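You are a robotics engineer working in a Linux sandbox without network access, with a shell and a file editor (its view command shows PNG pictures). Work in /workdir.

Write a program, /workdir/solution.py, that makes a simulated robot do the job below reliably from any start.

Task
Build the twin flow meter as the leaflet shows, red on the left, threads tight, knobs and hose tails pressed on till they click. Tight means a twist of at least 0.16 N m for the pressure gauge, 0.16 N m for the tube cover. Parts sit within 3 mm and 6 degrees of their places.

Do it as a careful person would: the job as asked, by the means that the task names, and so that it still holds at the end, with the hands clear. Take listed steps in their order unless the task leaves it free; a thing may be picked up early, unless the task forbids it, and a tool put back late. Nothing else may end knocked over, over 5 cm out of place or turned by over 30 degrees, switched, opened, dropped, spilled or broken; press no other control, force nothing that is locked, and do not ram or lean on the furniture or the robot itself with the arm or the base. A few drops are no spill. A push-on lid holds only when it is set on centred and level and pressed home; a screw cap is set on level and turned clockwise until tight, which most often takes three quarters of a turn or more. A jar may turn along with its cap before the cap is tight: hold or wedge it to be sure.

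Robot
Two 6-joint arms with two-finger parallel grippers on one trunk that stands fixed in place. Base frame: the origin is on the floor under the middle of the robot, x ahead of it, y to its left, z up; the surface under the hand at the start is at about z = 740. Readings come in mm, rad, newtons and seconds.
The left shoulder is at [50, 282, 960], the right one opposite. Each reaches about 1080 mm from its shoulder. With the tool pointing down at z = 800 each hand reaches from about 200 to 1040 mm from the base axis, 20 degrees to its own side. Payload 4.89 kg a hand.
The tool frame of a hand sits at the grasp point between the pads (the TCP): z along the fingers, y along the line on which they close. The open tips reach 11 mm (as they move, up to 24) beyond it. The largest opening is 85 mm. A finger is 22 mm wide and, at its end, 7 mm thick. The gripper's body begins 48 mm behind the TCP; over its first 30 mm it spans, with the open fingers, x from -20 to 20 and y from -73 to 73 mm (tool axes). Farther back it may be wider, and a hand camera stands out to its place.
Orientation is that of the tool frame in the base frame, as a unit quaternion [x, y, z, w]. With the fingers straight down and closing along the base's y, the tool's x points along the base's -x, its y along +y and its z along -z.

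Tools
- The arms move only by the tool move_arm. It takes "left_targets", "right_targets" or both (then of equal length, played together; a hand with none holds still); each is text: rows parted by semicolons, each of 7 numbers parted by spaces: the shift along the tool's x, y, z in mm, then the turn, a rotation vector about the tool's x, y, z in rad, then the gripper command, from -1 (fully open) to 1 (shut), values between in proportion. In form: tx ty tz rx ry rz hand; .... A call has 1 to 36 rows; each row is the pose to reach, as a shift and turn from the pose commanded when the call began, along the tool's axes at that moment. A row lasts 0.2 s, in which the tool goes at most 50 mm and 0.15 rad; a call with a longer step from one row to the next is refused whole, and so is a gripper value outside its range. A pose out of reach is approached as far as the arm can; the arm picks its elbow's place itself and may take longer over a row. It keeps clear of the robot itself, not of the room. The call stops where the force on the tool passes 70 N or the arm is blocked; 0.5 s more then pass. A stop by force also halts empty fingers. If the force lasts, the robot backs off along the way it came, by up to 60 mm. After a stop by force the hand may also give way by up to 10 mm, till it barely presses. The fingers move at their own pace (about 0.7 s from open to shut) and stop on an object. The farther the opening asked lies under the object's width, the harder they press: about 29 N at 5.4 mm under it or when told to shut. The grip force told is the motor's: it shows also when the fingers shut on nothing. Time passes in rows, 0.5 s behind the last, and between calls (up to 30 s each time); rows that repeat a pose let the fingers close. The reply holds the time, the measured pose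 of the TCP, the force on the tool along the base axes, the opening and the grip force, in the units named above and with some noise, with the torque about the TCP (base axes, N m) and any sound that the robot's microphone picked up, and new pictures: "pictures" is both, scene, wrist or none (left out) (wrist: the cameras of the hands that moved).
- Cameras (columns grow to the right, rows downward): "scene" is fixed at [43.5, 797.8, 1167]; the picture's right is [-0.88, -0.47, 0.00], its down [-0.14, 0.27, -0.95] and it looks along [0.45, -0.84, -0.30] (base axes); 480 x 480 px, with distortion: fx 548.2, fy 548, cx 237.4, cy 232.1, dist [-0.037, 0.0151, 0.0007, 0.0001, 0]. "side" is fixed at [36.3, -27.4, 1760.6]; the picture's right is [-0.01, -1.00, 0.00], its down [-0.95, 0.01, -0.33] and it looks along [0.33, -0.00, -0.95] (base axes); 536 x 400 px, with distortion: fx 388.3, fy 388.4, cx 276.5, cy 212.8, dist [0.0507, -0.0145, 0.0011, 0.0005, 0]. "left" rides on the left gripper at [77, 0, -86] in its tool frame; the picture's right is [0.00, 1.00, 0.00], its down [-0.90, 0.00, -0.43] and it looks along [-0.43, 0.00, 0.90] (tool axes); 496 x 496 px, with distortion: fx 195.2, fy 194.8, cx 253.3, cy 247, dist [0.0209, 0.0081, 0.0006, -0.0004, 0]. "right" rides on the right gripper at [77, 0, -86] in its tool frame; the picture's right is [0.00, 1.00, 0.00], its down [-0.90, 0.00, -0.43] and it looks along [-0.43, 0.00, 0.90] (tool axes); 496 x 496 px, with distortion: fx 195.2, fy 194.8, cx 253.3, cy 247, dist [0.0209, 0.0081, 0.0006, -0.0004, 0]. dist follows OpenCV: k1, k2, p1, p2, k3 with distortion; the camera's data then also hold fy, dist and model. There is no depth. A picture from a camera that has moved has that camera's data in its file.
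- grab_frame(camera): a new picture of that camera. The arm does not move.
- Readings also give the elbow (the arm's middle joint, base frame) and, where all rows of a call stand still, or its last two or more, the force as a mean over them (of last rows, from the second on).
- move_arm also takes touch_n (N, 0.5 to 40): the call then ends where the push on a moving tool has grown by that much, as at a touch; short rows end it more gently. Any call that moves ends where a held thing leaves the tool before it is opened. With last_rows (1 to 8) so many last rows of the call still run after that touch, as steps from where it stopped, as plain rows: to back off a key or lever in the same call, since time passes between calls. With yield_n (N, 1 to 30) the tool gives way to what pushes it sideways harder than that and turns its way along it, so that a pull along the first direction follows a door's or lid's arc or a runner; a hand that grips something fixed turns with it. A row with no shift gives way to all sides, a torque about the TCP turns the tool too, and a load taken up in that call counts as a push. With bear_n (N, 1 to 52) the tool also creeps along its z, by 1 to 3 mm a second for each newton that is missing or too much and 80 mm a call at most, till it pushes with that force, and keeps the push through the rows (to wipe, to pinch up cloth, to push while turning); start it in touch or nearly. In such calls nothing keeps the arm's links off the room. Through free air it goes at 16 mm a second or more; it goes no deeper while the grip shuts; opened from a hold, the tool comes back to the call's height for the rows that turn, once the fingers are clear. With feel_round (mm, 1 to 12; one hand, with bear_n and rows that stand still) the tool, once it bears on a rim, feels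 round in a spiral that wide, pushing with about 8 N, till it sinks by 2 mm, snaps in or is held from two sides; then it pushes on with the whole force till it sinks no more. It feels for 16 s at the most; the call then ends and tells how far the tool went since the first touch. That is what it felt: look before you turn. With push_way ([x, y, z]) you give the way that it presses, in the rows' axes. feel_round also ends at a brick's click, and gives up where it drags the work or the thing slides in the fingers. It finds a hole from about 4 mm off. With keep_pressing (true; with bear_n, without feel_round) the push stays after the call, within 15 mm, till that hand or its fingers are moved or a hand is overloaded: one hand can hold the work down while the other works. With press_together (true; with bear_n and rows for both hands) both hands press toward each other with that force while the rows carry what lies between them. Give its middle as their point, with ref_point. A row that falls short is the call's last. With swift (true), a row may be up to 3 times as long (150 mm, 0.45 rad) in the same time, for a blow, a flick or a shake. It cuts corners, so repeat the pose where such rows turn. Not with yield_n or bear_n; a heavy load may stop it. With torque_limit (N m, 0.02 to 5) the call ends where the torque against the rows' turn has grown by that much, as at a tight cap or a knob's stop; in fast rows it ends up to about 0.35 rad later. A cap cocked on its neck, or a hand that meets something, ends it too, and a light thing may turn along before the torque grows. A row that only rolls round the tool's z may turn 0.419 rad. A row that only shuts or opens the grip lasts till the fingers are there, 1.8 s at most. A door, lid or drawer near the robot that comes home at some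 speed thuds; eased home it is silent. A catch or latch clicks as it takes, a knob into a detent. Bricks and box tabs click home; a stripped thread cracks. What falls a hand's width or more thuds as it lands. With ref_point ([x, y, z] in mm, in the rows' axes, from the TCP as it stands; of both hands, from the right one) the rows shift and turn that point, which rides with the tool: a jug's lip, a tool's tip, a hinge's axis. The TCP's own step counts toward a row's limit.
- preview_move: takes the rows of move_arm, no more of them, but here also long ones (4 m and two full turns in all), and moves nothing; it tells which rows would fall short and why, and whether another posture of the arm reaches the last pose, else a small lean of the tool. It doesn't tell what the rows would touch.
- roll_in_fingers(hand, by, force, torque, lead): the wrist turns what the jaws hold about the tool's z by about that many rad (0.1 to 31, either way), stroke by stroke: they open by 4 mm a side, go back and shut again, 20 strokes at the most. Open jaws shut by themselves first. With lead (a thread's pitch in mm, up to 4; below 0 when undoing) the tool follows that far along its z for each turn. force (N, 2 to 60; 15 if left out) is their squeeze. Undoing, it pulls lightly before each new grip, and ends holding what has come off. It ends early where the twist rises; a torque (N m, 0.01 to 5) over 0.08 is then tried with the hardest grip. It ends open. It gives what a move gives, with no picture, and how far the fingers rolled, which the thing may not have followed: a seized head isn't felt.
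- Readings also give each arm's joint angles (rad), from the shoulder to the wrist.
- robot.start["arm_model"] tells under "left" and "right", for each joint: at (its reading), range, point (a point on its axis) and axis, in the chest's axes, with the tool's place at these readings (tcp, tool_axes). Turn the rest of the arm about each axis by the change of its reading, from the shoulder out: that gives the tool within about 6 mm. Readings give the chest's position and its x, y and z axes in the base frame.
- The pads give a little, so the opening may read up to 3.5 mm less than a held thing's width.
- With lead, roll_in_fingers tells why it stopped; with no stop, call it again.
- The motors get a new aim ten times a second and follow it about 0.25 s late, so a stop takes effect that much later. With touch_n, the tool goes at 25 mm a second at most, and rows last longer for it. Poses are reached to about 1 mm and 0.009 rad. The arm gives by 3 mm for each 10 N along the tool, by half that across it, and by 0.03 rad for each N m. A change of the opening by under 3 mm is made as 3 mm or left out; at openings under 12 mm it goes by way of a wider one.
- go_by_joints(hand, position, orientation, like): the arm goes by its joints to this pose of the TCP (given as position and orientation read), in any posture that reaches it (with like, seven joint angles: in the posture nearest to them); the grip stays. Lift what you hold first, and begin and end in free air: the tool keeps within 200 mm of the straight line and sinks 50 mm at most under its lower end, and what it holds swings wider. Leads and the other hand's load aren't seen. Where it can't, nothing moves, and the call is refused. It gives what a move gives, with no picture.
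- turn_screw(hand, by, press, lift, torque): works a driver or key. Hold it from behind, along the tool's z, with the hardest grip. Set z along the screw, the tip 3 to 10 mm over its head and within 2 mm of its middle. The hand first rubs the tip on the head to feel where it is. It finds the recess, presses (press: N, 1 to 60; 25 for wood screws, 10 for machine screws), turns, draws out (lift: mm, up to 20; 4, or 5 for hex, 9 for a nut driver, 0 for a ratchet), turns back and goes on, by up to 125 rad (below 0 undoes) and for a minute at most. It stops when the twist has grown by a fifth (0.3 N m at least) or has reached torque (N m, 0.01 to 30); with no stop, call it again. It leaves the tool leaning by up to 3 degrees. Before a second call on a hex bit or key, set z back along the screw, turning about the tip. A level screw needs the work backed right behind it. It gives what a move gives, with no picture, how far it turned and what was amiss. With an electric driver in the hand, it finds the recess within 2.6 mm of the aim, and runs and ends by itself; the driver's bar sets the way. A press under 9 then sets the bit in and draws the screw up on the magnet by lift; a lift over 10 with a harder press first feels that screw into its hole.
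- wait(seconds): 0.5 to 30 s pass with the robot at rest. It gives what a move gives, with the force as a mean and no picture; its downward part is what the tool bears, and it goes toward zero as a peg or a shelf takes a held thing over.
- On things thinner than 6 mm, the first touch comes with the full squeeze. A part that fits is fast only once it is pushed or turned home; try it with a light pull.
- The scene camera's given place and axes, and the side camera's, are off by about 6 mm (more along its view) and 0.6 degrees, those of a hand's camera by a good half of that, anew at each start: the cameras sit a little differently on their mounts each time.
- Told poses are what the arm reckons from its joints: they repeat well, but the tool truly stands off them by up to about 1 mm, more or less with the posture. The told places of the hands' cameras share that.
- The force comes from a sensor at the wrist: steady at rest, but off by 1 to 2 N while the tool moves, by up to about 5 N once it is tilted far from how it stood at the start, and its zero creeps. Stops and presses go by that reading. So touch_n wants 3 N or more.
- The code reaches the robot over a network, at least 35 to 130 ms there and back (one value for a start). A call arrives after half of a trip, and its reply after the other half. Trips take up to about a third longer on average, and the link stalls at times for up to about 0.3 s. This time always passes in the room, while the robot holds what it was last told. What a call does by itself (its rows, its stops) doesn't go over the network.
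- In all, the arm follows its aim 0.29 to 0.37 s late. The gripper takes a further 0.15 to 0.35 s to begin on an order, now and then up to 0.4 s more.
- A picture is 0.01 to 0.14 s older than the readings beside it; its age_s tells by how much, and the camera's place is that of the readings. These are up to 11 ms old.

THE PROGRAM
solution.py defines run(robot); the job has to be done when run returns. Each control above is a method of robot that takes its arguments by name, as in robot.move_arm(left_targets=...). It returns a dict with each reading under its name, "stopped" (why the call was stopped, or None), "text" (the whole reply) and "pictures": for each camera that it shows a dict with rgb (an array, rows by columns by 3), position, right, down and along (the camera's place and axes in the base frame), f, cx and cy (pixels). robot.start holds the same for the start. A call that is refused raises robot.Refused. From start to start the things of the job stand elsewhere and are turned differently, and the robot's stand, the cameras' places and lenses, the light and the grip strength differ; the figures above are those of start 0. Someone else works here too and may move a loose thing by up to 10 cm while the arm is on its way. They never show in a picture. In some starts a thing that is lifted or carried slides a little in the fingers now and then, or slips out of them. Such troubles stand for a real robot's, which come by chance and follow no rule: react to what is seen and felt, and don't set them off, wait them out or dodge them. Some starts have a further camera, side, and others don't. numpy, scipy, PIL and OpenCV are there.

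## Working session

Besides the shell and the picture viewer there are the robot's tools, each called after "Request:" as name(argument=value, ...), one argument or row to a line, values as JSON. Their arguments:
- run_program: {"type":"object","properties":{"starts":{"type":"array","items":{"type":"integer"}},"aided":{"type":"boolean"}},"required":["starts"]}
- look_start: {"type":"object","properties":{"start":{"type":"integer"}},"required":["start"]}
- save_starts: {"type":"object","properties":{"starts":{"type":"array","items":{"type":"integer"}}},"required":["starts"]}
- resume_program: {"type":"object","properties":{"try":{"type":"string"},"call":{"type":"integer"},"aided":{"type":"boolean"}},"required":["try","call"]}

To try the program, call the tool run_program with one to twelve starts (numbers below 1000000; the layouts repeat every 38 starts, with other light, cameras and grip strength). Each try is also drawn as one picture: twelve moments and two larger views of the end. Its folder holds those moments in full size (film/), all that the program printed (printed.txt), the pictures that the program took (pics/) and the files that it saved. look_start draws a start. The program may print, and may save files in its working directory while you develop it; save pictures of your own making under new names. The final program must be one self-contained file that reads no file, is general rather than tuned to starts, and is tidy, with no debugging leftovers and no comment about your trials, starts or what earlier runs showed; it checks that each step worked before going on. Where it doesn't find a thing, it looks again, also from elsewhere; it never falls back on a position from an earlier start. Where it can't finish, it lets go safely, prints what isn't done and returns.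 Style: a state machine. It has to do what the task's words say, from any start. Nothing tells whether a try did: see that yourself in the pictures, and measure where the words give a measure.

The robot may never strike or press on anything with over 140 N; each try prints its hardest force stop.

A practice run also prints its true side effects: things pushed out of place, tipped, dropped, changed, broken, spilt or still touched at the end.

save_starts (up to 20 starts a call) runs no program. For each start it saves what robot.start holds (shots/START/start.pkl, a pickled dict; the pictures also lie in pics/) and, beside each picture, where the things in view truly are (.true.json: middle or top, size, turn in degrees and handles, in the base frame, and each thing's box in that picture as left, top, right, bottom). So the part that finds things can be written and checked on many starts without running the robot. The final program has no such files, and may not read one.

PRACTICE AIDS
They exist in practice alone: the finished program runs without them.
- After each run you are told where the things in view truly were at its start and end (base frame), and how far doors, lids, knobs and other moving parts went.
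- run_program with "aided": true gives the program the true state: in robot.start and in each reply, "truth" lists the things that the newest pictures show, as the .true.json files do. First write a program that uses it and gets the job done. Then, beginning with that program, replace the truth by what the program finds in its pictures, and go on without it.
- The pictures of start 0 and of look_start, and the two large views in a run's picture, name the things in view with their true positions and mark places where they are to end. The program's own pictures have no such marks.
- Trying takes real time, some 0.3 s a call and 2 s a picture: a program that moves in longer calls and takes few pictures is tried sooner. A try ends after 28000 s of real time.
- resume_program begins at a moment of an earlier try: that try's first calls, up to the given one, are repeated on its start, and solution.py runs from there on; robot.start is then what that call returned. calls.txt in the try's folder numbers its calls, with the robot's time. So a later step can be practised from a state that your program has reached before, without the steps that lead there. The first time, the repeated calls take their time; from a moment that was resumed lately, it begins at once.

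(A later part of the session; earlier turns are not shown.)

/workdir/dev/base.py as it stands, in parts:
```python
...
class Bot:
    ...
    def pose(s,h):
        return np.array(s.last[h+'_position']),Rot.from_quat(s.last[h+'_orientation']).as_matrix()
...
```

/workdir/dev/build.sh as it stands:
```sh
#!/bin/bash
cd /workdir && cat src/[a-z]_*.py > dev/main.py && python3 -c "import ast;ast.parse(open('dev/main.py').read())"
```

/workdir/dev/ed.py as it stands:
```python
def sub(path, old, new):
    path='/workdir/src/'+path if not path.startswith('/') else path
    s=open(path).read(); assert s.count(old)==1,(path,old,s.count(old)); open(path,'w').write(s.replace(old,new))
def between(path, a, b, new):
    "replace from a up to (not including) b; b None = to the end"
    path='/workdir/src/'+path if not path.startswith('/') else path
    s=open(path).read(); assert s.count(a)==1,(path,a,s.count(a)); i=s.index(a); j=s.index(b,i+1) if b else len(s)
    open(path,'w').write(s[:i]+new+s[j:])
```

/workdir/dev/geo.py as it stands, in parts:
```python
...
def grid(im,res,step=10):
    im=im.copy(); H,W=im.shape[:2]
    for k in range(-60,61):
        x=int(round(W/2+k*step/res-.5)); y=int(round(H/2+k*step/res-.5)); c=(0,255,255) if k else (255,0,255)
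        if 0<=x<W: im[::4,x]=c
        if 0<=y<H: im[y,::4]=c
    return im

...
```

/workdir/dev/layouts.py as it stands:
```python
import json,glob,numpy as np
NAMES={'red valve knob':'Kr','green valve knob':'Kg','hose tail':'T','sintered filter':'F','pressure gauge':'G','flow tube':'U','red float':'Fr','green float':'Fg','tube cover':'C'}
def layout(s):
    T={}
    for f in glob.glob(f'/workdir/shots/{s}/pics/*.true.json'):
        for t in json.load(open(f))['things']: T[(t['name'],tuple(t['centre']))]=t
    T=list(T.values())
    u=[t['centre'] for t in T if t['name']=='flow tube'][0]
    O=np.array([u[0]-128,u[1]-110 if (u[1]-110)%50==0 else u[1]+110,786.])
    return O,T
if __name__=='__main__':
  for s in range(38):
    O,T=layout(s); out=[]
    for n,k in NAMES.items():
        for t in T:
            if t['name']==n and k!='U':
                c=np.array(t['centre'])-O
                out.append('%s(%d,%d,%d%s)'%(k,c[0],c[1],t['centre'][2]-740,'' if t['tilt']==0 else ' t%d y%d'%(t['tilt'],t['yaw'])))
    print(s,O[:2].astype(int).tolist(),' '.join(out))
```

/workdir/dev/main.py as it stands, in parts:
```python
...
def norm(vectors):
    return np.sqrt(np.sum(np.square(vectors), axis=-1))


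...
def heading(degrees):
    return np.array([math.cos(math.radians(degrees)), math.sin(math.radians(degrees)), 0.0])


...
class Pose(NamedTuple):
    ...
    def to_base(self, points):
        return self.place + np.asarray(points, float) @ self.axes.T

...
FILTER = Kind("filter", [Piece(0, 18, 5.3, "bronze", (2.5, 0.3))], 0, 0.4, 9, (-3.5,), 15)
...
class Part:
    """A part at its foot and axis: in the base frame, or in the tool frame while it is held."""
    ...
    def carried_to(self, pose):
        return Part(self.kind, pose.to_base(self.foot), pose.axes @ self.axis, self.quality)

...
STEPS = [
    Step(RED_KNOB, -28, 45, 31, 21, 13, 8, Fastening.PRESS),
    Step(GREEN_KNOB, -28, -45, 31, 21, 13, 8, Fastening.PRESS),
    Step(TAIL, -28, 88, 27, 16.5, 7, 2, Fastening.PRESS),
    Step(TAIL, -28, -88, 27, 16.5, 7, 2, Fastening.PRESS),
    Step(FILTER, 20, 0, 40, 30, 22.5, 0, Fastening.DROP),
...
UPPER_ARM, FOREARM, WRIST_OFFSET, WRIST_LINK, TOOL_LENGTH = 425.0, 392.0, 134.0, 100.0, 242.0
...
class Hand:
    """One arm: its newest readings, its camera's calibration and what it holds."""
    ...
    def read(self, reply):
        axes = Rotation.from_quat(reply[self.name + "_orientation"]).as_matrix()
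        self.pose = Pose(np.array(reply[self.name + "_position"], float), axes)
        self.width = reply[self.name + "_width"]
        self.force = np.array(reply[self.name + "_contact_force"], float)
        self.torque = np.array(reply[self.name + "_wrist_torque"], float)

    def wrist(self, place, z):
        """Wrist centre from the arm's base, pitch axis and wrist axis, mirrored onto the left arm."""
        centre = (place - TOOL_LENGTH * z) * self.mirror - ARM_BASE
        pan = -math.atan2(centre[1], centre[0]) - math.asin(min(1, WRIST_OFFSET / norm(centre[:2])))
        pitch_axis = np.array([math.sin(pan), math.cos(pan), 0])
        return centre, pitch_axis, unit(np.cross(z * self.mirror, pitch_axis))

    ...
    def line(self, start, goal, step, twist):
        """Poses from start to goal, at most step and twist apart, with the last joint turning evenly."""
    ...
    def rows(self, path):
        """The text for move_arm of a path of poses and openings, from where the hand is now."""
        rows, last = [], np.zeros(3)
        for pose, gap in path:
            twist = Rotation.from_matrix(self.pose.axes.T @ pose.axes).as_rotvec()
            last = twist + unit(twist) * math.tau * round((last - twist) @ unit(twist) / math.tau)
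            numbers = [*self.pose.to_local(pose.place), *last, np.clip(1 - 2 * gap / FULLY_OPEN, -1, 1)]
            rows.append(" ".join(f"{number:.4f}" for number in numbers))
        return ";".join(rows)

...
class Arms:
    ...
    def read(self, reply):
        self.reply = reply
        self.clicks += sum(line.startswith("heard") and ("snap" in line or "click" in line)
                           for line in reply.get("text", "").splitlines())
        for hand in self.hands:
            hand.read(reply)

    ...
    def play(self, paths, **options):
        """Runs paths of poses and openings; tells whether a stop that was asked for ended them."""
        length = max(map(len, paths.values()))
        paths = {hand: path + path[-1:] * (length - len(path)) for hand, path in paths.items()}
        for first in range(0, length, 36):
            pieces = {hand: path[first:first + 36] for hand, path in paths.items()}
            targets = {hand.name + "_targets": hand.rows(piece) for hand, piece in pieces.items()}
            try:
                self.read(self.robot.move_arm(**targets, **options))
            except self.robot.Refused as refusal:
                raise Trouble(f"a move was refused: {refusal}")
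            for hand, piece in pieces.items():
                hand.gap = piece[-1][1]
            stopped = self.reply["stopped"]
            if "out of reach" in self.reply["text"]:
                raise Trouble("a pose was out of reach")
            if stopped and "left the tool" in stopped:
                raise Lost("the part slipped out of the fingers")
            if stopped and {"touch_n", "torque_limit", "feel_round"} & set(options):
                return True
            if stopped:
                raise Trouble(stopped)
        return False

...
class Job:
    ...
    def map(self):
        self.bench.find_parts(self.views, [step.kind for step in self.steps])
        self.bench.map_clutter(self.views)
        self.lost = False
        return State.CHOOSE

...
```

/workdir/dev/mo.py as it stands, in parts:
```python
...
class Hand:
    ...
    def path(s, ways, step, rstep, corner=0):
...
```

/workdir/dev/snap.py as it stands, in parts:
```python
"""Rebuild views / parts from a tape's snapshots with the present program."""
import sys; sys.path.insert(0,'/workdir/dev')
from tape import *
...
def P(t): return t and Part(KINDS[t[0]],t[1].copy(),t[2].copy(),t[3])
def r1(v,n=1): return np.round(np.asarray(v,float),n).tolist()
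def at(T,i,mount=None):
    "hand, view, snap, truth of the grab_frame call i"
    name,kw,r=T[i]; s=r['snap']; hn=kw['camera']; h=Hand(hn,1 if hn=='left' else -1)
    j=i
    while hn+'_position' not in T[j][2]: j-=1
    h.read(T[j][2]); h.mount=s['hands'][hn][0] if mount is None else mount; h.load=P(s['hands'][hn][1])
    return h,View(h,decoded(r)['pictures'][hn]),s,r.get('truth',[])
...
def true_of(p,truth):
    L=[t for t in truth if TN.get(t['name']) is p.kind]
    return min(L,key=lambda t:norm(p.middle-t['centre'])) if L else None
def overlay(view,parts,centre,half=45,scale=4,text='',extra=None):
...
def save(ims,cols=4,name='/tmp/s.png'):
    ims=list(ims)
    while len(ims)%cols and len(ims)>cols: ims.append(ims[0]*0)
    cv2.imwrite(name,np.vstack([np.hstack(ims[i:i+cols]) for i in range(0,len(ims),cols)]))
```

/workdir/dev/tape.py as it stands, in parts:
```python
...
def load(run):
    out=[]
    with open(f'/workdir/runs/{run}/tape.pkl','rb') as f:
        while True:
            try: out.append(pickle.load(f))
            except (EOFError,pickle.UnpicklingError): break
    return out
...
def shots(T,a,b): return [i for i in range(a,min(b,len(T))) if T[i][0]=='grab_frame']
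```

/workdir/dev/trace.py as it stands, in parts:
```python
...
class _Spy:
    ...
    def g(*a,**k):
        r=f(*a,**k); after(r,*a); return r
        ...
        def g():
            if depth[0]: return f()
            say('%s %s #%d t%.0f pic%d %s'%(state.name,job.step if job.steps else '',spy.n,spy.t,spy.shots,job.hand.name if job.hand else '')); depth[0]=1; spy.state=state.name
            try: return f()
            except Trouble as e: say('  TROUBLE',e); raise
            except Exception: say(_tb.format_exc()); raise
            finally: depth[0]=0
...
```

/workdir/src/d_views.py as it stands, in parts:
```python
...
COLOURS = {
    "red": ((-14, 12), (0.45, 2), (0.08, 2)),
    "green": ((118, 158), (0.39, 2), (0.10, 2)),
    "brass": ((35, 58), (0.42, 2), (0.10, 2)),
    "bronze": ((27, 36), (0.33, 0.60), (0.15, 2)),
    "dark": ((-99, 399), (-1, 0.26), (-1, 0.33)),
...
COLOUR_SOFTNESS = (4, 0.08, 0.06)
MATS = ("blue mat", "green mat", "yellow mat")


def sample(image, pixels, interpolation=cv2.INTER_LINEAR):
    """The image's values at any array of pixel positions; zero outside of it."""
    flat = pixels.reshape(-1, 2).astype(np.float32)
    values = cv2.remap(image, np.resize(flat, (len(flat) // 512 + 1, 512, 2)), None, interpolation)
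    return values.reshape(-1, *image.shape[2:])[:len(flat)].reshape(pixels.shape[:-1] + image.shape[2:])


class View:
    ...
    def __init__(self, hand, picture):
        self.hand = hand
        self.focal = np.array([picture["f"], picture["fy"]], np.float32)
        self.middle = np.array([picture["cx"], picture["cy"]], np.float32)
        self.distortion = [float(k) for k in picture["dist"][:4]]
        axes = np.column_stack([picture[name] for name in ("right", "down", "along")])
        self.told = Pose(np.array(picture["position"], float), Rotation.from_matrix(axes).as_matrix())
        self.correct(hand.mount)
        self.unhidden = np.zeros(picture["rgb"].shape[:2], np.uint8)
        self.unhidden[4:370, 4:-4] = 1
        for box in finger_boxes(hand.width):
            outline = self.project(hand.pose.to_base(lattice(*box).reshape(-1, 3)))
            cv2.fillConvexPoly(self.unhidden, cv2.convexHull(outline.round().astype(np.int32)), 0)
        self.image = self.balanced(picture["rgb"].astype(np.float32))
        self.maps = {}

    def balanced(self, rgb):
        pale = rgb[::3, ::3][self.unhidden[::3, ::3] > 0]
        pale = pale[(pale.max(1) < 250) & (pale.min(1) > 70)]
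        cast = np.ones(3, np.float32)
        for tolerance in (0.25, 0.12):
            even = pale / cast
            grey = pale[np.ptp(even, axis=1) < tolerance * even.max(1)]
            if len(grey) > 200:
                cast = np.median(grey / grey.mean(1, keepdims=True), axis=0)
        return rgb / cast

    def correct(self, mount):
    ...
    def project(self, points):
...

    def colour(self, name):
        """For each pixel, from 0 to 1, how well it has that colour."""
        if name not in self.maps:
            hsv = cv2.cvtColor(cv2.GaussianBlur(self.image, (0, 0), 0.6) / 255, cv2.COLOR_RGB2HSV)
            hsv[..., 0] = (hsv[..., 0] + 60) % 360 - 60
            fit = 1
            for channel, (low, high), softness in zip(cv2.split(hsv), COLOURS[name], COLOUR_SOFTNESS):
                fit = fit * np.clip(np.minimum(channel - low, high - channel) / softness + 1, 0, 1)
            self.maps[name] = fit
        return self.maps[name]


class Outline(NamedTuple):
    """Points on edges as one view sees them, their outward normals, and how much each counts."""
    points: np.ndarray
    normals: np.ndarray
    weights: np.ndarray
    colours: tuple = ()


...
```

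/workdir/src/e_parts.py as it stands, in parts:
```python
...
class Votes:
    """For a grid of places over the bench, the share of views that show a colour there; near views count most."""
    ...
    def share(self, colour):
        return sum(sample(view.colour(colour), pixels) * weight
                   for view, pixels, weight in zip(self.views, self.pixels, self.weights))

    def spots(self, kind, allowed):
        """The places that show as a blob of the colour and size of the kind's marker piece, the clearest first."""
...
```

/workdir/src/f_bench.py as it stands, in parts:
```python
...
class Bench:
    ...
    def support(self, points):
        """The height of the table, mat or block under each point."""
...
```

```bash
cd /workdir && grep -h "feel_round" runs/01[23]_start*/log.txt | sed 's/.*went since the first touch//' | cut -c1-150; for r in runs/01[23]_start*; do echo $r $(grep -c feel_round $r/log.txt) $(grep -c "^SEAT" $r/log.txt); done; grep -B6 -h feel_round runs/01[23]_start*/log.txt | grep -h "load err" | cut -c1-100
```

```text
: [-0.7, 0.8, 0.2] stopped in row 2 (right hand): it sank and bears again, or is held from two sides
: [-0.1, 0.7, -0.7]
: [0.4, 0.0, -4.8] stopped in row 2 (left hand): it sank and bears again, or is held from two sides
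: [-0.2, 1.3, -1.1]
: [0.6, 1.9, -1.2] stopped in row 2 (left hand): it sank and bears again, or is held from two sides
: [1.6, -0.5, -12.7] stopped in row 2 (left hand): it sank and bears again, or is held from two sides
: [1.4, -1.7, -14.1] stopped in row 2 (right hand): it sank and bears again, or is held from two sides
: [-2.0, 3.7, -3.6] stopped in row 2 (right hand): it sank and bears again, or is held from two sides
: [-0.6, 0.7, 0.2] stopped in row 2 (right hand): it sank and bears again, or is held from two sides
: [-1.1, 1.5, -0.1] stopped in row 2 (left hand): it sank and bears again, or is held from two sides
: [0.0, -2.0, -0.3] stopped in row 2 (left hand): it sank and bears again, or is held from two sides
: [-0.4, -2.4, -11.7] stopped in row 2 (left hand): it sank and bears again, or is held from two sides
: [0.2, -1.7, -0.1] stopped in row 2 (right hand): it sank and bears again, or is held from two sides
: [2.2, 3.9, -0.8]
: [-1.9, 0.4, -7.5] stopped in row 2 (left hand): it sank and bears again, or is held from two sides
: [0.0, 0.4, -0.2] stopped in row 2 (right hand): it sank and bears again, or is held from two sides
: [2.0, 0.6, -13.3] stopped in row 2 (left hand): it sank and bears again, or is held from two sides
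: [-1.0, 2.3, 0.1] stopped in row 2 (left hand): it sank and bears again, or is held from two sides
: [1.0, 1.0, -7.8] stopped in row 2 (right hand): it sank and bears again, or is held from two sides
: [0.1, -0.3, -7.7] stopped in row 2 (left hand): it sank and bears again, or is held from two sides
: [-0.6, -0.5, -10.7] stopped in row 2 (right hand): it sank and bears again, or is held from two sides
: [-1.1, -2.3, 0.2] stopped in row 2 (right hand): it sank and bears again, or is held from two sides
: [-0.8, -0.1, -0.5]
: [-3.9, -2.4, -11.9] stopped in row 2 (right hand): it sank and bears again, or is held from two sides
: [-1.3, 1.0, -8.4] stopped in row 2 (right hand): it sank and bears again, or is held from two sides
: [-0.5, -1.1, 0.2] stopped in row 2 (right hand): it sank and bears again, or is held from two sides
: [-2.3, -0.1, -12.8] stopped in row 2 (right hand): it sank and bears again, or is held from two sides
: [-1.1, 0.4, -5.6] stopped in row 2 (right hand): it sank and bears again, or is held from two sides
: [-0.1, -0.1, 0.0] stopped in row 2 (right hand): it sank and bears again, or is held from two sides
: [-3.2, 1.2, -0.4]
: [-0.1, -1.2, 0.2] stopped in row 2 (right hand): it sank and bears again, or is held from two sides
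: [-1.8, 0.8, -11.9] stopped in row 2 (left hand): it sank and bears again, or is held from two sides
: [-0.2, -0.4, -12.5] stopped in row 2 (right hand): it sank and bears again, or is held from two sides
: [0.0, 3.1, -11.8] stopped in row 2 (right hand): it sank and bears again, or is held from two sides
: [-0.2, -2.0, 0.0] stopped in row 2 (right hand): it sank and bears again, or is held from two sides
: [0.8, -2.1, 0.0] stopped in row 2 (right hand): it sank and bears again, or is held from two sides
: [0.1, 0.3, -0.1]
: [-0.1, -1.5, -7.5] stopped in row 2 (right hand): it sank and bears again, or is held from two sides
runs/012_start0 2 16
runs/012_start1 1 12
runs/012_start6 5 8
runs/012_start7 2 13
runs/013_start43 5 16
runs/013_start46 5 12
runs/013_start47 5 14
runs/013_start49 4 21
runs/013_start52 1 4
runs/013_start55 0 3
runs/013_start67 3 5
runs/013_start75 5 13
  load err[0.5, -0.2, -0.1] lean 0/3 SLIPPED q0.56 [-1.4, 0.2, -0.2] err[1.8, -2.1, 0.0] lean 6/3
  load err[0.3, -0.8, -2.3] lean 0/12 SLIPPED q0.51 [-0.7, 0.0, 0.1] err[0.3, -3.3, -2.7] lean 12/12
  load err[0.4, 0.5, -0.3] lean 1/1
  load err[0.2, 0.1, 0.4] lean 0/0
  load err[-0.6, 0.4, -0.3] lean 0/0
  load err[-0.0, -0.6, -2.7] lean 0/3
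  load err[0.1, 0.4, -0.3] lean 0/0
  load err[-0.4, 1.1, -1.5] lean 0/179
  load err[-0.5, 0.6, -0.7] lean 0/2
  load err[-0.4, 0.0, -0.4] lean 0/1
  load err[-0.4, -0.0, 0.4] lean 0/0
  load err[0.2, -0.5, 0.8] lean 0/1
  load err[-2.6, 0.8, -1.0] lean 0/7
  load err[-1.4, 0.2, -0.7] lean 0/4
  load err[0.3, 0.7, 1.6] lean 0/1
  load err[0.9, -0.8, -0.6] lean 1/1
  load err[-0.8, -0.2, 1.7] lean 0/0
  load err[0.1, 1.2, -1.0] lean 0/3
  load err[0.9, 0.9, 4.1] lean 0/1
  load err[0.7, -0.1, 1.2] lean 0/2
  load err[0.2, 0.6, -0.1] lean 0/0
  load err[-0.7, 0.4, 0.3] lean 0/2
  load err[1.0, -0.1, -0.6] lean 0/5
  load err[-0.0, 0.7, -4.4] lean 0/17 SLIPPED q0.70 [-0.4, -0.0, 0.8] err[-0.0, 2.8, -5.4] lean 12/1
  load err[-0.1, 0.3, 1.5] lean 0/1
  load err[-0.3, 0.0, 1.5] lean 0/1
  load err[-0.5, -0.3, -1.1] lean 0/2
  load err[-0.4, 0.2, -0.7] lean 0/1
```

```bash
cd /workdir && export OMP_NUM_THREADS=1 OPENBLAS_NUM_THREADS=1; cat > dev/t_seat.py <<'E'
"""per SEAT state: foot height (model) at each touch / feel_round, true error of the load"""
import sys; sys.path.insert(0,'/workdir/dev')
from snap import *
import collections
R=collections.defaultdict(list)
for run in sys.argv[1:]:
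    T=load(run); cur=None
    for i,(name,kw,r) in enumerate(T):
        if name=='grab_frame':
            s=r['snap']
            if cur and s['state']!='SEAT': R[cur[0].kind.name.split()[-1]].append(f"{run[-2:]} "+' '.join(cur[4])); cur=None
            if s['state']=='SEAT':
                hn=kw['camera']; ld=P(s['hands'][hn][1]); h,v,s,tr=at(T,i); p=ld.carried_to(h.pose); t=true_of(p,tr)
                e='e%s l%s'%(r1(p.middle-t['centre']),t['tilt']) if t else 'e?'
                cur=[STEPS[s['step']],hn,ld,s['block'][2],(cur[4] if cur else [])+[e.replace(', ',',')]]
        elif name=='move_arm' and cur and cur[1]+'_targets' in kw and ('touch_n' in kw or 'feel_round' in kw):
            h=Hand(cur[1],1); h.read(r); z=h.pose.to_base(cur[2].foot)[2]-cur[3]
            if z<cur[0].rim+6: cur[4].append(('F' if 'feel_round' in kw else 't%d:'%kw['touch_n'])+'%.1f'%z+('' if r['stopped'] else '~')+('!' if 'heard' in r['text'] else ''))
for k in R:
    st=[s for s in STEPS if s.kind.name.endswith(k)][0]; print(k,'rim',st.rim,'entered',st.entered,'home',st.home)
    for l in R[k]: print('  ',l)
E
python3 dev/t_seat.py 013_start{43,46,47,49,52,55,67,75} | cut -c1-170
```

```text
knob rim 21 entered 13 home 8
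   43 e[0.2,-1.2,3.0] l3 t4:24.1 t4:3.6 e[0.5,-0.2,-0.1] l3 t4:18.7 F9.1 t26:5.3!
   43 e[0.6,-0.5,-1.1] l0 t4:1.2 e[0.3,-0.8,-2.3] l12 t4:19.3 F7.4 t26:1.4!
   46 e[-0.0,-0.3,-0.6] l0 t4:10.1~ t26:1.1!
   46 e[-0.0,-0.6,-2.7] l3 t4:17.7 F7.4 t26:-4.8!
   47 e[-0.4,-0.0,0.4] l0 t4:20.1 F9.4 t26:-3.0!
   47 e[0.3,-0.2,0.2] l0 t4:10.2~ t26:-4.9!
   49 e[0.9,-0.8,-0.6] l1 t4:19.5 F9.4 t26:7.7!
   49 e[-0.2,-1.0,-0.4] l0 t4:9.8~ t26:8.3!
   52 e[0.7,-0.1,1.2] l2 t4:20.3 F10.2~ t26:7.2!
   52 e[0.1,0.3,0.2] l1 t4:9.8~ t26:8.6!
   55 e[-2.0,0.1,-0.1] l1 t4:9.6~ t26:5.4!
   55 e[-0.7,0.1,2.0] l1 t4:11.2 t26:-0.7!
   67 e[0.2,0.6,-0.1] l0 t4:19.7 F9.5 t26:2.6!
   67 e[-0.7,0.4,0.3] l2 t4:21.6 F9.7 t26:2.7!
   75 e[0.3,-0.1,-0.0] l0 t4:4.1 e[-0.0,0.7,-4.4] l17 t4:18.6 F6.4 t26:-2.6!
   75 e[-0.4,0.0,-0.1] l1 t4:13.4 t26:4.5!
tail rim 16.5 entered 7 home 2
   43 e[0.4,0.5,-0.3] l1 t4:14.0 F3.1 t26:-2.6!
   43 e[-0.0,0.0,-1.0] l1 t4:-1.0 e[3.0,-1.1,-0.1] l0 t4:4.0~ t26:-0.3!
   46 e[0.1,0.4,-0.3] l0 t4:16.5 F3.1 t26:-1.6!
   46 e[0.2,0.4,-0.2] l0 t4:3.7~ t26:-2.1!
   47 e[0.7,-0.0,0.5] l0 t4:4.3~ t26:-3.1!
   47 e[-0.2,-0.3,1.4] l1 t4:6.8 t26:-2.4!
   49 e[-0.8,-0.2,1.7] l0 t4:17.4 F4.4 t26:-0.8!
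   49 e[-0.1,-0.4,2.3] l0 t4:5.4 t26:-1.0!
   52 e[0.7,-0.3,0.2] l1 t4:3.8~ t26:-2.1!
   52 e[-0.1,-0.5,0.6] l0 t4:4.0 t26:-2.1!
   67 e[-0.2,0.1,0.4] l1 t4:0.8 e[1.0,-0.1,-0.6] l5 t4:15.6 F2.6 t26:-2.1!
   75 e[-0.1,0.3,1.5] l1 t4:16.4 F5.0 t26:-1.5!
   75 e[-0.3,0.0,1.5] l1 t4:16.7 F4.7 t26:-1.7!
filter rim 30 entered 22.5 home 0
   43 e[0.7,-0.5,0.8] l1 t4:22.5~
   46 e[-0.4,1.1,-1.5] l179 t4:28.3 F19.2
   47 e[0.2,-0.5,0.8] l1 t4:28.9 F20.9
   49 e[-0.3,-0.8,0.5] l1 t4:22.8~
   75 e[0.3,0.4,-0.7] l0 t4:22.3~
gauge rim 30 entered 24 home 20
   43 e[1.1,-1.0,0.4] l1 t4:24.2
   46 e[0.6,0.2,-0.2] l1 t4:24.2
   47 e[0.1,0.9,-0.0] l1 t4:23.8
   49 e[0.1,1.2,-1.0] l3 t4:29.1 F23.4
   75 e[-0.5,-0.3,-1.1] l2 t4:27.8 F23.5~
tube rim 12 entered 0 home 0
   43 e[0.2,0.1,0.4] l0 t4:10.0 F-0.7~
   43 e[0.6,0.7,0.7] l0 t4:0.1
   46 e? t4:0.4
   46 e[-1.0,-0.6,-0.4] l0 t4:0.0
   47 e[0.5,-0.1,-0.2] l0 t4:1.1 e[-2.6,0.8,-1.0] l7 t4:11.1 F10.7~ t4:-0.6 e[-1.4,0.2,-0.7] l4 t4:11.6 F-0.3
   47 e[0.2,0.1,-0.2] l1 t4:0.1
   49 e[0.3,0.0,-0.4] l0 t4:0.1
   49 e[0.8,-0.5,0.0] l1 t4:0.1
   75 e[-0.3,-0.8,-0.7] l0 t4:-0.1
   75 e[0.3,-0.2,-0.6] l0 t4:-0.1
float rim 85 entered 77.5 home 22
   43 e[-0.2,0.0,0.5] l0 t4:77.5~
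   43 e[1.2,-0.8,0.4] l1 t4:78.3~
   46 e[-0.7,-0.9,-1.2] l1 t4:77.4~
   46 e[-0.6,0.8,-0.3] l0 t4:77.5~
   47 e[-0.1,1.5,0.2] l0 t4:77.8~
   47 e[0.3,0.2,-0.3] l1 t4:78.6~
   49 e[1.3,0.2,-0.3] l1 t4:77.7~
   49 e[1.0,0.8,0.0] l0 t4:77.1~
   75 e[0.2,0.8,-0.7] l1 t4:77.5~
   75 e[0.1,-0.4,-0.1] l1 t4:77.9~
cover rim 12 entered 4.5 home 0.5
   43 e[-0.4,1.6,-0.1] l1 e[-0.4,0.9,-0.0] l1 t4:4.4
   43 e[0.2,-0.6,3.7] l1 e[-0.7,-0.3,3.3] l1 t4:15.4 t4:3.8 e[-0.7,-0.4,0.3] l0 e[-0.6,0.4,-0.3] l0 t4:11.9 F4.3
   46 e[-0.6,0.5,-0.2] l1 e[-0.5,0.6,-0.7] l2 t4:12.3 F4.5
   46 e[-0.2,0.5,-0.6] l1 e[-0.4,0.0,-0.4] l1 t4:12.1 F4.3
   47 e[0.8,0.5,-0.4] l1 e[-0.4,0.7,-0.1] l1 t4:4.6
   47 e[-0.4,1.1,1.8] l1 e[0.3,0.7,1.6] l1 t4:13.9 F5.5
   49 e[1.1,1.1,4.0] l1 e[0.9,0.9,4.1] l1 t4:8.5 F8.4 t4:5.8 e[-1.2,-1.5,-2.0] l5 t4:-0.3 e[-1.1,-1.4,-1.7] l5 t4:0.0 e[-1.1,-1.4,-1.2] l5 t4:0.0 e[-1.4,-1.5,-1.6] l5 t4:
   49 e[0.8,1.1,-10.3] l0 t4:-10.0 e[0.9,0.4,-0.4] l0 t4:0.1 e[1.4,0.1,-0.5] l1 t4:-0.3 e[1.8,-0.0,0.3] l0 t4:0.1 e[1.8,-0.0,-0.2] l0 t4:-35.9
   75 e[-0.4,-0.5,-1.6] l1 e[-0.4,0.2,-0.7] l1 t4:11.4 F3.7
   75 e[-1.2,0.5,1.3] l2 e[-0.3,1.0,0.8] l2 t4:6.4
```

```bash
cd /workdir && sed -n '303,346p' runs/013_start52/log.txt | cut -c1-330; export OMP_NUM_THREADS=1; cat > /tmp/a.py <<'E'
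import sys; sys.path.insert(0,'/workdir/dev')
from snap import *
T=load('013_start52')
for i in range(311,345):
    name,kw,r=T[i]
    if name=='move_arm' and 'right_targets' in kw:
        h=Hand('right',-1); h.read(r); c,pa,wa=h.wrist(h.pose.place,h.pose.axes[:,2]); span=norm(c-WRIST_LINK*wa+WRIST_OFFSET*pa)
        print(i,r1(h.pose.place),r1(h.pose.axes[:,2],2),round(span),r['right_joint angles'] if 'right_joint angles' in r else [k for k in r][:0],[l[:200] for l in r['text'].splitlines() if 'reach' in l])
E
python3 /tmp/a.py
```

```text
RECOVER filter #308 t371 pic92 left
    #309 372.9 l4 [414.7, 258.4, 841.5] w20.3 F[-0.0, -0.0, 0.0] Tz0.01 
CHOOSE filter #309 t373 pic92 left
    #310 376.3 l10 [451.0, 600.7, 999.2] w20.3 F[-0.0, -0.0, 0.0] Tz0.00 
  chose right MOVE c139 tilt30 w11+10 [88.0, 217.0, -41.0]
INSPECT filter #311 t376 pic92 right
    #313 379.3 r10 [472.7, 180.7, 898.8] w21.3 F[-0.0, 0.0, 0.0] Tz0.01 
    #316 380.8 r3 [335.2, 202.5, 900.6] w21.3 F[1.0, 1.0, 0.0] Tz0.00 
    #318 382.9 r6 [412.7, 236.7, 803.6] w21.3 F[-2.0, -5.0, 17.0] Tz-0.04 
  seen q0.58 err[0.2, -1.8, 0.1] lean 90/90 MOVE c143 tilt30 w11+10
PICK filter #320 t383 pic95 right
    #321 384.4 r1 [412.4, 236.1, 803.3] w21.3 F[-2.0, -9.0, 30.0] Tz-0.16 
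    #322 385.5 r8 [412.8, 236.2, 803.2] w20.7 F[-1.0, -1.0, 2.0] Tz0.00 {'touch_n': 4.0} stopped in row 3 (right hand): touch
  TROUBLE the fingers met something on the way in
RECOVER filter #322 t386 pic95 right
    #323 386.8 r3 [415.0, 258.0, 842.1] w21.3 F[0.0, 0.0, -1.0] Tz0.00 
CHOOSE filter #323 t387 pic95 right
  TROUBLE found no filter that can be taken
RECOVER filter #323 t387 pic95 right
    #324 388.7 r3 [417.7, 279.8, 881.4] w21.3 F[0.0, 0.0, -1.0] Tz-0.02 
FIND_BLOCK filter #324 t389 pic95 right
    #325 389.7 l9 [450.7, 600.1, 998.9] w20.3 F[-0.0, 0.0, 0.0] Tz0.01  right hand out of reach, approached as far as the arm can: row 1 (row 1: joint 3 at its end (1 is at the shoul
    #325 389.7 r9 [417.5, 278.4, 891.1] w21.3 F[-0.0, 1.0, -1.0] Tz0.03  right hand out of reach, approached as far as the arm can: row 1 (row 1: joint 3 at its end (1 is at the shoul
  TROUBLE a pose was out of reach
RECOVER filter #325 t390 pic95 right
    #326 391.4 r4 [416.5, 278.9, 892.7] w85.1 F[-0.0, 0.0, -1.0] Tz0.01  right hand out of reach, approached as far as the arm can: row 1 (row 1: joint 3 at its end (1 is at the shoul
  TROUBLE a pose was out of reach
RECOVER filter #326 t391 pic95 right
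    #327 392.3 r4 [416.7, 278.8, 895.0] w85.1 F[-0.0, 0.0, -1.0] Tz0.01  right hand out of reach, approached as far as the arm can: row 1 (row 1: joint 3 at its end (1 is at the shoul
  TROUBLE a pose was out of reach
RECOVER filter #327 t392 pic95 right
    #328 393.2 r3 [415.9, 279.1, 897.9] w85.1 F[-0.0, 0.0, -1.0] Tz0.02  right hand out of reach, approached as far as the arm can: row 1 (row 1: joint 3 at its end (1 is at the shoul
  TROUBLE a pose was out of reach
RECOVER filter #328 t393 pic95 right
    #329 394.1 r3 [415.6, 280.0, 901.0] w85.1 F[-0.0, 1.0, -1.0] Tz0.03  right hand out of reach, approached as far as the arm can: row 1 (row 1: joint 3 at its end (1 is at the shoul
  TROUBLE a pose was out of reach
RECOVER filter #329 t394 pic95 right
    #330 395.2 r4 [415.2, 280.7, 903.5] w85.1 F[0.0, 0.0, -1.0] Tz0.00  right hand out of reach, approached as far as the arm can: row 1 (row 1: joint 3 at its end (1 is at the shoul
  TROUBLE a pose was out of reach
GIVE_UP filter #330 t395 pic95 right
FINISH filter #330 t395 pic95 right
    #331 396.9 l3 [449.8, 488.1, 1009.6] w83.2 F[4.0, 13.0, -15.0] Tz0.14  left hand out of reach, approached as far as the arm can: row 2 (row 2: the arm would meet the other arm; shor
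  TROUBLE a pose was out of reach
END t397 left to do 8
313 [472.7, 180.7, 898.8] [0.0, 0.0, -1.0] 642 [0.784, 0.649, 0.0, 1.335, 1.988, 1.571, 2.499] []
316 [335.2, 202.5, 900.6] [-0.0, -0.0, -1.0] 597 [0.955, 0.545, 0.0, 1.504, 2.046, 1.569, 2.679] []
318 [412.7, 236.7, 803.6] [-0.06, -0.49, -0.87] 764 [0.972, 1.096, 0.0, 0.721, 1.351, 1.799, 2.745] []
321 [412.4, 236.1, 803.3] [-0.06, -0.49, -0.87] 763 [0.97, 1.093, 0.0, 0.73, 1.358, 1.799, 2.73] []
322 [412.8, 236.2, 803.2] [-0.05, -0.48, -0.88] 760 [0.972, 1.08, 0.0, 0.75, 1.381, 1.801, 2.731] []
323 [415.0, 258.0, 842.1] [-0.05, -0.48, -0.87] 788 [0.983, 1.138, 0.0, 0.536, 1.216, 1.794, 2.74] []
324 [417.7, 279.8, 881.4] [-0.05, -0.48, -0.87] 817 [0.995, 1.318, 0.0, 0.073, 0.929, 1.789, 2.751] []
325 [417.5, 278.4, 891.1] [-0.05, -0.48, -0.88] 817 [0.993, 1.326, 0.0, 0.024, 0.894, 1.791, 2.749] ['right hand out of reach, approached as far as the arm can: row 1 (row 1: joint 3 at its end (1 is at the shoulder); short by 11.0 mm and 0.0 rad)']
326 [416.5, 278.9, 892.7] [-0.05, -0.48, -0.88] 817 [0.995, 1.328, 0.0, 0.021, 0.892, 1.789, 2.751] ['right hand out of reach, approached as far as the arm can: row 1 (row 1: joint 3 at its end (1 is at the shoulder); short by 9.0 mm and 0.0 rad)']
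327 [416.7, 278.8, 895.0] [-0.05, -0.48, -0.88] 817 [0.995, 1.325, 0.0, 0.019, 0.89, 1.789, 2.749] ['right hand out of reach, approached as far as the arm can: row 1 (row 1: joint 3 at its end (1 is at the shoulder); short by 9.0 mm and 0.0 rad)']
328 [415.9, 279.1, 897.9] [-0.05, -0.48, -0.88] 817 [0.995, 1.321, 0.0, 0.019, 0.888, 1.789, 2.749] ['right hand out of reach, approached as far as the arm can: row 1 (row 1: joint 3 at its end (1 is at the shoulder); short by 12.0 mm and 0.0 rad)']
329 [415.6, 280.0, 901.0] [-0.04, -0.47, -0.88] 817 [0.998, 1.314, 0.0, 0.026, 0.894, 1.792, 2.754] ['right hand out of reach, approached as far as the arm can: row 1 (row 1: joint 3 at its end (1 is at the shoulder); short by 12.0 mm and 0.0 rad)']
330 [415.2, 280.7, 903.5] [-0.05, -0.47, -0.88] 817 [0.997, 1.3, 0.0, 0.049, 0.908, 1.785, 2.749] ['right hand out of reach, approached as far as the arm can: row 1 (row 1: joint 3 at its end (1 is at the shoulder); short by 9.0 mm and 0.0 rad)']Traceback (most recent call last):
  File "/tmp/a.py", line 5, in <module>
    name,kw,r=T[i]
              ~^^^
IndexError: list index out of range
```

```bash
cd /workdir && export OMP_NUM_THREADS=1; cat > /tmp/a.py <<'E'
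import sys; sys.path.insert(0,'/workdir/dev')
from layouts import *
import collections
oth=collections.Counter()
for s in range(38):
    O,T=layout(s); out=[]
    for t in T:
        c=np.array(t['centre'])-O
        if t['name'] in NAMES:
            k=NAMES[t['name']]
            if abs(c[1])>197 or (t['tilt'] not in (0,90) and abs(t['tilt']-90)>8) or c[0]<-85: out.append('%s(%d,%d,%d%s)'%(k,c[0],c[1],t['centre'][2]-740,'' if t['tilt']==0 else ' t%d y%d'%(t['tilt'],t['yaw'])))
        elif t['name']!='flow meter block': oth[t['name']]+=1
    near=['%s(%d,%d h%d)'%(t['name'][-6:],*(np.array(t['centre'])-O)[:2],t['foot_top_z'][1]-750) for t in T if t['name'] not in NAMES and 200<abs(t['centre'][1]-O[1])<290]
    print(s,' '.join(out),'|',' '.join(near))
print(dict(oth))
E
python3 /tmp/a.py
```

```text
0 F(-22,216,9) | 
1 F(-91,48,9) Fg(87,305,19) Kr(-94,-82,15 t34 y178) Kg(-97,108,14 t27 y-138) | nozzle(110,260 h60)
2 Fr(-96,-113,9) Fg(-88,216,9) T(58,218,14 t92 y151) | 
3 Fg(-9,224,9) | 
4 Fg(82,214,9) Kr(-99,-196,9) Kg(-95,72,14 t32 y-74) | 
5 Fr(-97,-218,9) Kr(-108,-124,13 t90 y-88) T(65,225,17 t100 y-90) Kg(-40,254,19) | 
6 Fr(-99,24,9) Fg(12,218,9) G(107,16,28 t44 y15) C(-52,264,29 t91 y44) Kr(-96,-89,14 t35 y82) T(114,-219,14 t92 y-16) | 
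7 Kr(-101,-139,9) Kg(-67,235,19) | nozzle(110,260 h60)
8 F(-84,-216,5 t90 y-2) Fg(85,319,19) C(68,198,29 t91 y-66) C(138,-203,29 t91 y47) Kg(-108,245,13 t86 y71) | nozzle(110,260 h60)
9 F(-30,-216,5 t90 y3) Fg(-99,2,9) T(56,201,18 t90 y53) | 
10 F(-92,-44,9) Fr(140,-217,5 t90 y-2) Fg(-105,-5,5 t90 y92) T(52,217,14 t92 y-170) Kg(-83,237,19) | 
11 G(107,-22,28 t45 y-61) Kg(-99,197,9) | 
12 Fr(-108,-215,9) Kg(-85,219,14 t29 y-116) | nozzle(110,260 h60)
13 Fg(57,275,19) C(144,-259,28 t90 y6) | 
14 F(89,217,5 t90 y174) Fg(147,215,9) Kr(-96,-83,14 t28 y-146) Kg(-97,144,14 t32 y144) | 
15 F(-105,18,9) Fr(-21,-212,9) C(-59,245,28 t92 y151) Kr(-92,-220,14 t29 y-105) | e roll(70,-261 h14)
16 Fr(-106,-142,9) Fg(17,317,19) Kg(-84,235,19) | e roll(70,-261 h14)
17 Fg(145,231,19) C(60,216,29 t91 y-89) Kg(-105,107,13 t86 y81) | 
18 Fg(-89,222,9) Kg(-94,131,15 t33 y165) | nozzle(110,260 h60)
19 Fr(-99,8,5 t90 y89) Fg(-100,208,5 t90 y83) C(95,-203,29 t91 y-68) Kg(-98,72,14 t28 y-58) | nozzle(110,260 h60)
20 F(-91,30,9) Fg(-92,202,9) C(7,218,24 t91 y98) T(41,-218,14 t92 y-14) | 
21 F(-96,-105,9) Kg(-48,220,15 t34 y-126) | 
22 Fg(-96,211,9) Kr(-98,-229,14 t25 y-1) | 
23 Fr(-99,10,5 t90 y89) Fg(-98,-88,9) Kg(-72,220,14 t33 y-64) | 
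24 F(-99,-9,9) C(-71,245,29 t91 y-79) Kr(-95,-149,14 t33 y152) Kg(-96,164,14 t29 y-80) | nozzle(110,260 h60)
25 F(-102,-146,9) Fr(-72,-214,5 t90 y-174) Kg(-2,199,19) | e roll(70,-261 h14)
26 Kr(67,-201,19) Kg(-97,188,14 t26 y52) | nozzle(110,260 h60)
27 F(-91,-14,9) Fr(-92,-169,9) Fg(-9,219,5 t90 y-178) C(-82,237,28 t90 y67) Kr(-94,-116,15 t35 y-146) | 
28 Fr(-88,-219,9) T(62,257,18 t90 y17) Kg(-94,181,15 t35 y76) | nozzle(110,260 h60)
29 F(-27,224,9) Fr(-99,21,9) Fg(78,218,5 t90 y3) C(-86,-89,28 t80 y119) Kg(-79,220,14 t30 y-54) | nozzle(110,260 h60)
30 T(59,-201,18 t90 y-121) | nozzle(110,260 h60)
31 Fr(139,-248,19) G(-90,83,21 t24 y12) C(116,212,28 t91 y66) T(46,220,9 t90 y79) | e roll(70,-261 h14)
32 F(-97,-175,5 t90 y94) Fg(-98,110,5 t90 y89) C(-85,218,23 t89 y-90) Kr(-97,-49,14 t27 y58) T(40,247,18 t90 y116) C(130,-214,29 t91 y-127) | nozzle(110,260 h60)
33 Fr(-107,-73,9) C(64,225,29 t91 y-65) | 
34 F(12,309,19) Fg(-92,-16,9) Kr(-96,-219,9) C(142,-265,29 t91 y56) | nozzle(110,260 h60)
35 F(44,265,19) C(34,200,29 t91 y-177) T(135,-224,14 t92 y-15) | nozzle(110,260 h60)
36 Fg(13,293,19) C(100,200,28 t90 y-65) Kr(-98,-108,9) T(40,214,9 t90 y-79) | 
37 Fg(18,310,19) G(-55,215,25 t35 y53) C(56,215,29 t91 y-42) | nozzle(110,260 h60)
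{'room light switch': 19, 'light wall switch': 25, 'torch leaflet': 13, 'wire liner': 16, 'flow meter leaflet': 16, 'push-on nozzle': 15, 'heavy contact tip': 3, 'wire drive leaflet': 17, 'retaining knob': 18, 'rusty drive roll': 6, 'burnt drive roll': 2, 'new drive roll': 4}
```

```bash
cd /workdir && export OMP_NUM_THREADS=1 OPENBLAS_NUM_THREADS=1; cp -r src /tmp/src_before; cat > /tmp/e.py <<'E'
import sys; sys.path.insert(0,'/workdir/dev')
from ed import *
D='d_views.py'
sub(D,'''MATS = ("blue mat", "green mat", "yellow mat")
''','''MATS = ("blue mat", "green mat", "yellow mat")
USEFUL_ROWS = 376        # below these, a hand camera sees only its gripper
''')
sub(D,'''    values = cv2.remap(image, np.resize(flat, (len(flat) // 512 + 1, 512, 2)), None, interpolation)
    return values.reshape(-1, *image.shape[2:])[:len(flat)].reshape(pixels.shape[:-1] + image.shape[2:])
''','''    values = cv2.remap(image, np.resize(flat, (len(flat) // 512 + 1, 512, 2)), None, interpolation)
    return np.float32(values.reshape(-1, *image.shape[2:])[:len(flat)]).reshape(pixels.shape[:-1] + image.shape[2:])
''')
sub(D,'''        self.unhidden = np.zeros(picture["rgb"].shape[:2], np.uint8)
        self.unhidden[4:370, 4:-4] = 1
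''','''        rgb = np.float32(picture["rgb"][:USEFUL_ROWS])
        self.unhidden = np.zeros(rgb.shape[:2], np.uint8)
        self.unhidden[4:-6, 4:-4] = 1
''')
sub(D,'self.image = self.balanced(picture["rgb"].astype(np.float32))','self.image = self.balanced(rgb)')
sub(D,'        return rgb / cast\n','        return cv2.convertScaleAbs(rgb / cast)\n')
between(D,'    def colour(self, name):','class Outline','''    def colour(self, name, pixels):
        """How well each of these pixels has that colour, from 0 to 1."""
        if name not in self.maps:
            hsv = cv2.cvtColor(cv2.GaussianBlur(np.float32(self.image), (0, 0), 0.6) / 255, cv2.COLOR_RGB2HSV)
            hsv[..., 0] = (hsv[..., 0] + 60) % 360 - 60
            fit = 255
            for channel, (low, high), softness in zip(cv2.split(hsv), COLOURS[name], COLOUR_SOFTNESS):
                fit = fit * np.clip(np.minimum(channel - low, high - channel) / softness + 1, 0, 1)
            self.maps[name] = cv2.convertScaleAbs(fit)
        return sample(self.maps[name], pixels) / 255


def colour_shares(views, grid, names, nearness):
    """For each colour and each place of a grid, the share of views that show it there; near views count most."""
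    shares = {name: np.zeros(grid.shape[:-1], np.float32) for name in names}
    for index, places in enumerate(np.array_split(np.float32(grid), len(grid) // 10)):
        pass


''')
E
python3 - <<'E'
s=open('/tmp/e.py').read()
s=s[:s.index("    shares = {name: np.zeros")]+'''    grid = np.float32(grid)
    shares, total = dict.fromkeys(names, 0), 1e-6
    for view in views:
        pixels = view.project(grid)
        weight = sample(view.unhidden, pixels, cv2.INTER_NEAREST) * (200 / norm(grid - np.float32(view.place))) ** nearness
        total += weight
        for name in shares:
            shares[name] += weight * view.colour(name, pixels)
    return {name: share / total for name, share in shares.items()}


\'\'\')
sub(D,"(sample(view.colour(name), line[which, 2:-2] + k * across[which, None]) for","(view.colour(name, line[which, 2:-2] + k * across[which, None]) for")
sub(D,"np.uint8(sample(view.colour(name), pixels) > 0.5)","np.uint8(view.colour(name, pixels) > 0.5)")
sub(D,"    pixels = view.project(grid)\\n    patches","    pixels = view.project(np.float32(grid))\\n    patches")
E_='e_parts.py'
sub(E_,"(sample(view.colour(name), pixels[:, which]) for","(view.colour(name, pixels[:, which]) for")
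sub(E_,"sample(view.colour(kind.widest.colour), view.project(top))","view.colour(kind.widest.colour, view.project(top))")
between(E_,"def slipped_load","def seated_height","")
between(E_,"class Votes",None,\'\'\'def blobs(grid, share, radius, allowed):
    """The places of a grid where a colour's share forms a blob of that radius, the clearest first."""
    size = 0.6 * radius / norm(grid[1, 0, 0] - grid[0, 0, 0])
    heat = ndimage.gaussian_filter(share, (size, size, 1))
    heat = (heat - 0.7 * ndimage.gaussian_filter(heat, (2 * size, 2 * size, 0))) * allowed
    flat = heat.max(2)
    while flat.max() > 0.02:
        row, column = map(int, np.unravel_index(flat.argmax(), flat.shape))
        yield grid[row, column, heat[row, column].argmax()]
        cv2.circle(flat, (column, row), round(3 + size), 0, -1)


\'\'\')
F='f_bench.py'
sub(F,'Votes(views, grid, nearness=8).share("blue mat") > 0.6','colour_shares(views, grid, ["blue mat"], 8)["blue mat"] > 0.6')
sub(F,'cv2.GaussianBlur(view.image, (0, 0), 1.0)','cv2.GaussianBlur(np.float32(view.image), (0, 0), 1.0)')
sub(F,'sample(view.colour(name), pixels) > 0.3','view.colour(name, pixels) > 0.3')
sub(F,"        votes, rise = Votes(views, grid), grid[..., 2] - self.support(grid)\\n","        shares = colour_shares(views, grid, {kind.marker.colour for kind in wanted}, 4)\\n        rise = grid[..., 2] - self.support(grid)\\n")
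sub(F,"            blobs = votes.spots(kind, (rise > 1) & (rise < kind.marker_height + kind.radius + 15))\\n","            spots = blobs(grid, shares[kind.marker.colour], kind.marker.radius,\\n                          (rise > 1) & (rise < kind.marker_height + kind.radius + 15))\\n")
sub(F,"itertools.islice(blobs, 150)","itertools.islice(spots, 150)")
B='b_kit.py'
sub(B,"    marker: int              # the piece","    marker_index: int        # of the piece")
sub(B,"        self.marker_height = np.mean(self.pieces[self.marker][:2])\\n","        self.marker = self.pieces[self.marker_index]\\n        self.marker_height = (self.marker.low + self.marker.high) / 2\\n")
sub(E_,"kind.pieces[kind.marker].colour","kind.marker.colour")
'''
exec(s)
E
bash dev/build.sh; python3 dev/t_close.py 013_start43 013_start46 013_start47 013_start49 013_start75
```

```text
Traceback (most recent call last):
  File "/workdir/dev/t_close.py", line 21, in <module>
    t=true_of(q,g[-1][3]+tr); e=q.middle-t['centre']; R[q.kind.name.split()[-1]+(' up' if t['tilt']<5 else ' down')].append([*e,q.lean-t['tilt'],q.quality])
                                         ~^^^^^^^^^^
TypeError: 'NoneType' object is not subscriptable
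```

```bash
cd /workdir && export OMP_NUM_THREADS=1 OPENBLAS_NUM_THREADS=1; python3 - <<'E'
s=open('dev/t_close.py').read()
s=s.replace("t=true_of(q,g[-1][3]+tr); e=","t=true_of(q,g[-1][3]+tr)\n        if not t: continue\n        e=")
open('dev/t_close.py','w').write(s)
E
python3 dev/t_close.py 013_start43 013_start46 013_start47 013_start49 013_start75 > /tmp/new.txt; cat /tmp/new.txt; cp dev/main.py /tmp/main_new.py; cat /tmp/src_before/[a-z]_*.py > dev/main.py; python3 dev/t_close.py 013_start43 013_start46 013_start47 013_start49 013_start75 | tail -14; bash dev/build.sh
```

```text
013_start47 410 tube cover [1.8, 3.4, 1.1] 88 90 0.6
013_start49 401 tube cover [1.5, 0.1, -9.6] 0 0 0.41
cover down 6 rms [1.1, 1.5, 0.6, 1.6] q [0.53, 0.59]
cover up 5 rms [1.3, 0.6, 4.3, 0.0] q [0.33, 0.37]
filter down 4 rms [0.3, 1.5, 0.2, 0.0] q [0.71, 0.8]
filter up 3 rms [1.0, 0.5, 0.2, 0.0] q [0.61, 0.62]
float up 10 rms [0.9, 0.9, 0.3, 0.0] q [0.6, 0.78]
gauge down 2 rms [1.2, 0.6, 0.2, 2.6] q [0.74, 0.77]
gauge up 3 rms [1.3, 0.7, 0.2, 0.0] q [0.71, 0.74]
knob down 3 rms [1.0, 1.1, 0.2, 3.3] q [0.78, 0.84]
knob up 8 rms [0.8, 0.8, 0.3, 0.0] q [0.76, 0.87]
tail down 14 rms [0.8, 0.8, 0.6, 0.4] q [0.48, 0.69]
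tail up 1 rms [0.5, 0.6, 0.0, 0.0] q [0.62, 0.62]
tube up 9 rms [0.9, 0.6, 0.4, 0.0] q [0.52, 0.66]
all [0.92, 0.91, 1.23, 0.98]
013_start49 401 tube cover [1.4, 0.0, -9.6] 0 0 0.4
cover down 6 rms [1.1, 1.5, 0.6, 1.6] q [0.53, 0.59]
cover up 5 rms [1.2, 0.6, 4.3, 0.0] q [0.34, 0.37]
filter down 4 rms [0.3, 1.5, 0.2, 0.0] q [0.71, 0.8]
filter up 3 rms [1.0, 0.5, 0.2, 0.0] q [0.61, 0.62]
float up 10 rms [0.9, 0.9, 0.3, 0.0] q [0.6, 0.78]
gauge down 2 rms [1.2, 0.6, 0.2, 2.6] q [0.74, 0.77]
gauge up 3 rms [1.3, 0.7, 0.2, 0.0] q [0.71, 0.74]
knob down 3 rms [1.0, 1.0, 0.2, 3.3] q [0.78, 0.84]
knob up 8 rms [0.8, 0.8, 0.3, 0.0] q [0.77, 0.87]
tail down 14 rms [0.8, 0.8, 0.6, 0.5] q [0.48, 0.69]
tail up 1 rms [0.5, 0.6, 0.0, 0.0] q [0.62, 0.62]
tube up 9 rms [0.9, 0.6, 0.4, 0.0] q [0.52, 0.66]
all [0.91, 0.91, 1.23, 0.98]
```

```bash
cd /workdir && export OMP_NUM_THREADS=1 OPENBLAS_NUM_THREADS=1; cat > /tmp/a.py <<'E'
import sys; sys.path.insert(0,'/workdir/dev')
from snap import *
ims=[]
for run in ('013_start46','013_start47','013_start52','013_start67'):
    T=load(run); n=0
    for i in shots(T,0,9999):
        s=T[i][2]['snap']
        if s['state']=='INSPECT' and s['step']==4 and n<6:
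            h,v,s,tr=at(T,i); p=P(s['part']); t=true_of(p,tr)
            if not t or t['tilt']<45: continue
            ax=heading(t['yaw']-90); q=Part(FILTER,np.array(t['centre'])-9*ax,ax); n+=1
            d=norm(v.place-q.middle)
            im=overlay(v,[],q.middle,half=20,scale=7,text='%s d%.0f'%(run[-2:],d),extra=q.at(np.array([-6.,-7,-8])))
            ims.append(im)
save(ims,6)
E
python3 /tmp/a.py
```

```text
(no output)
```

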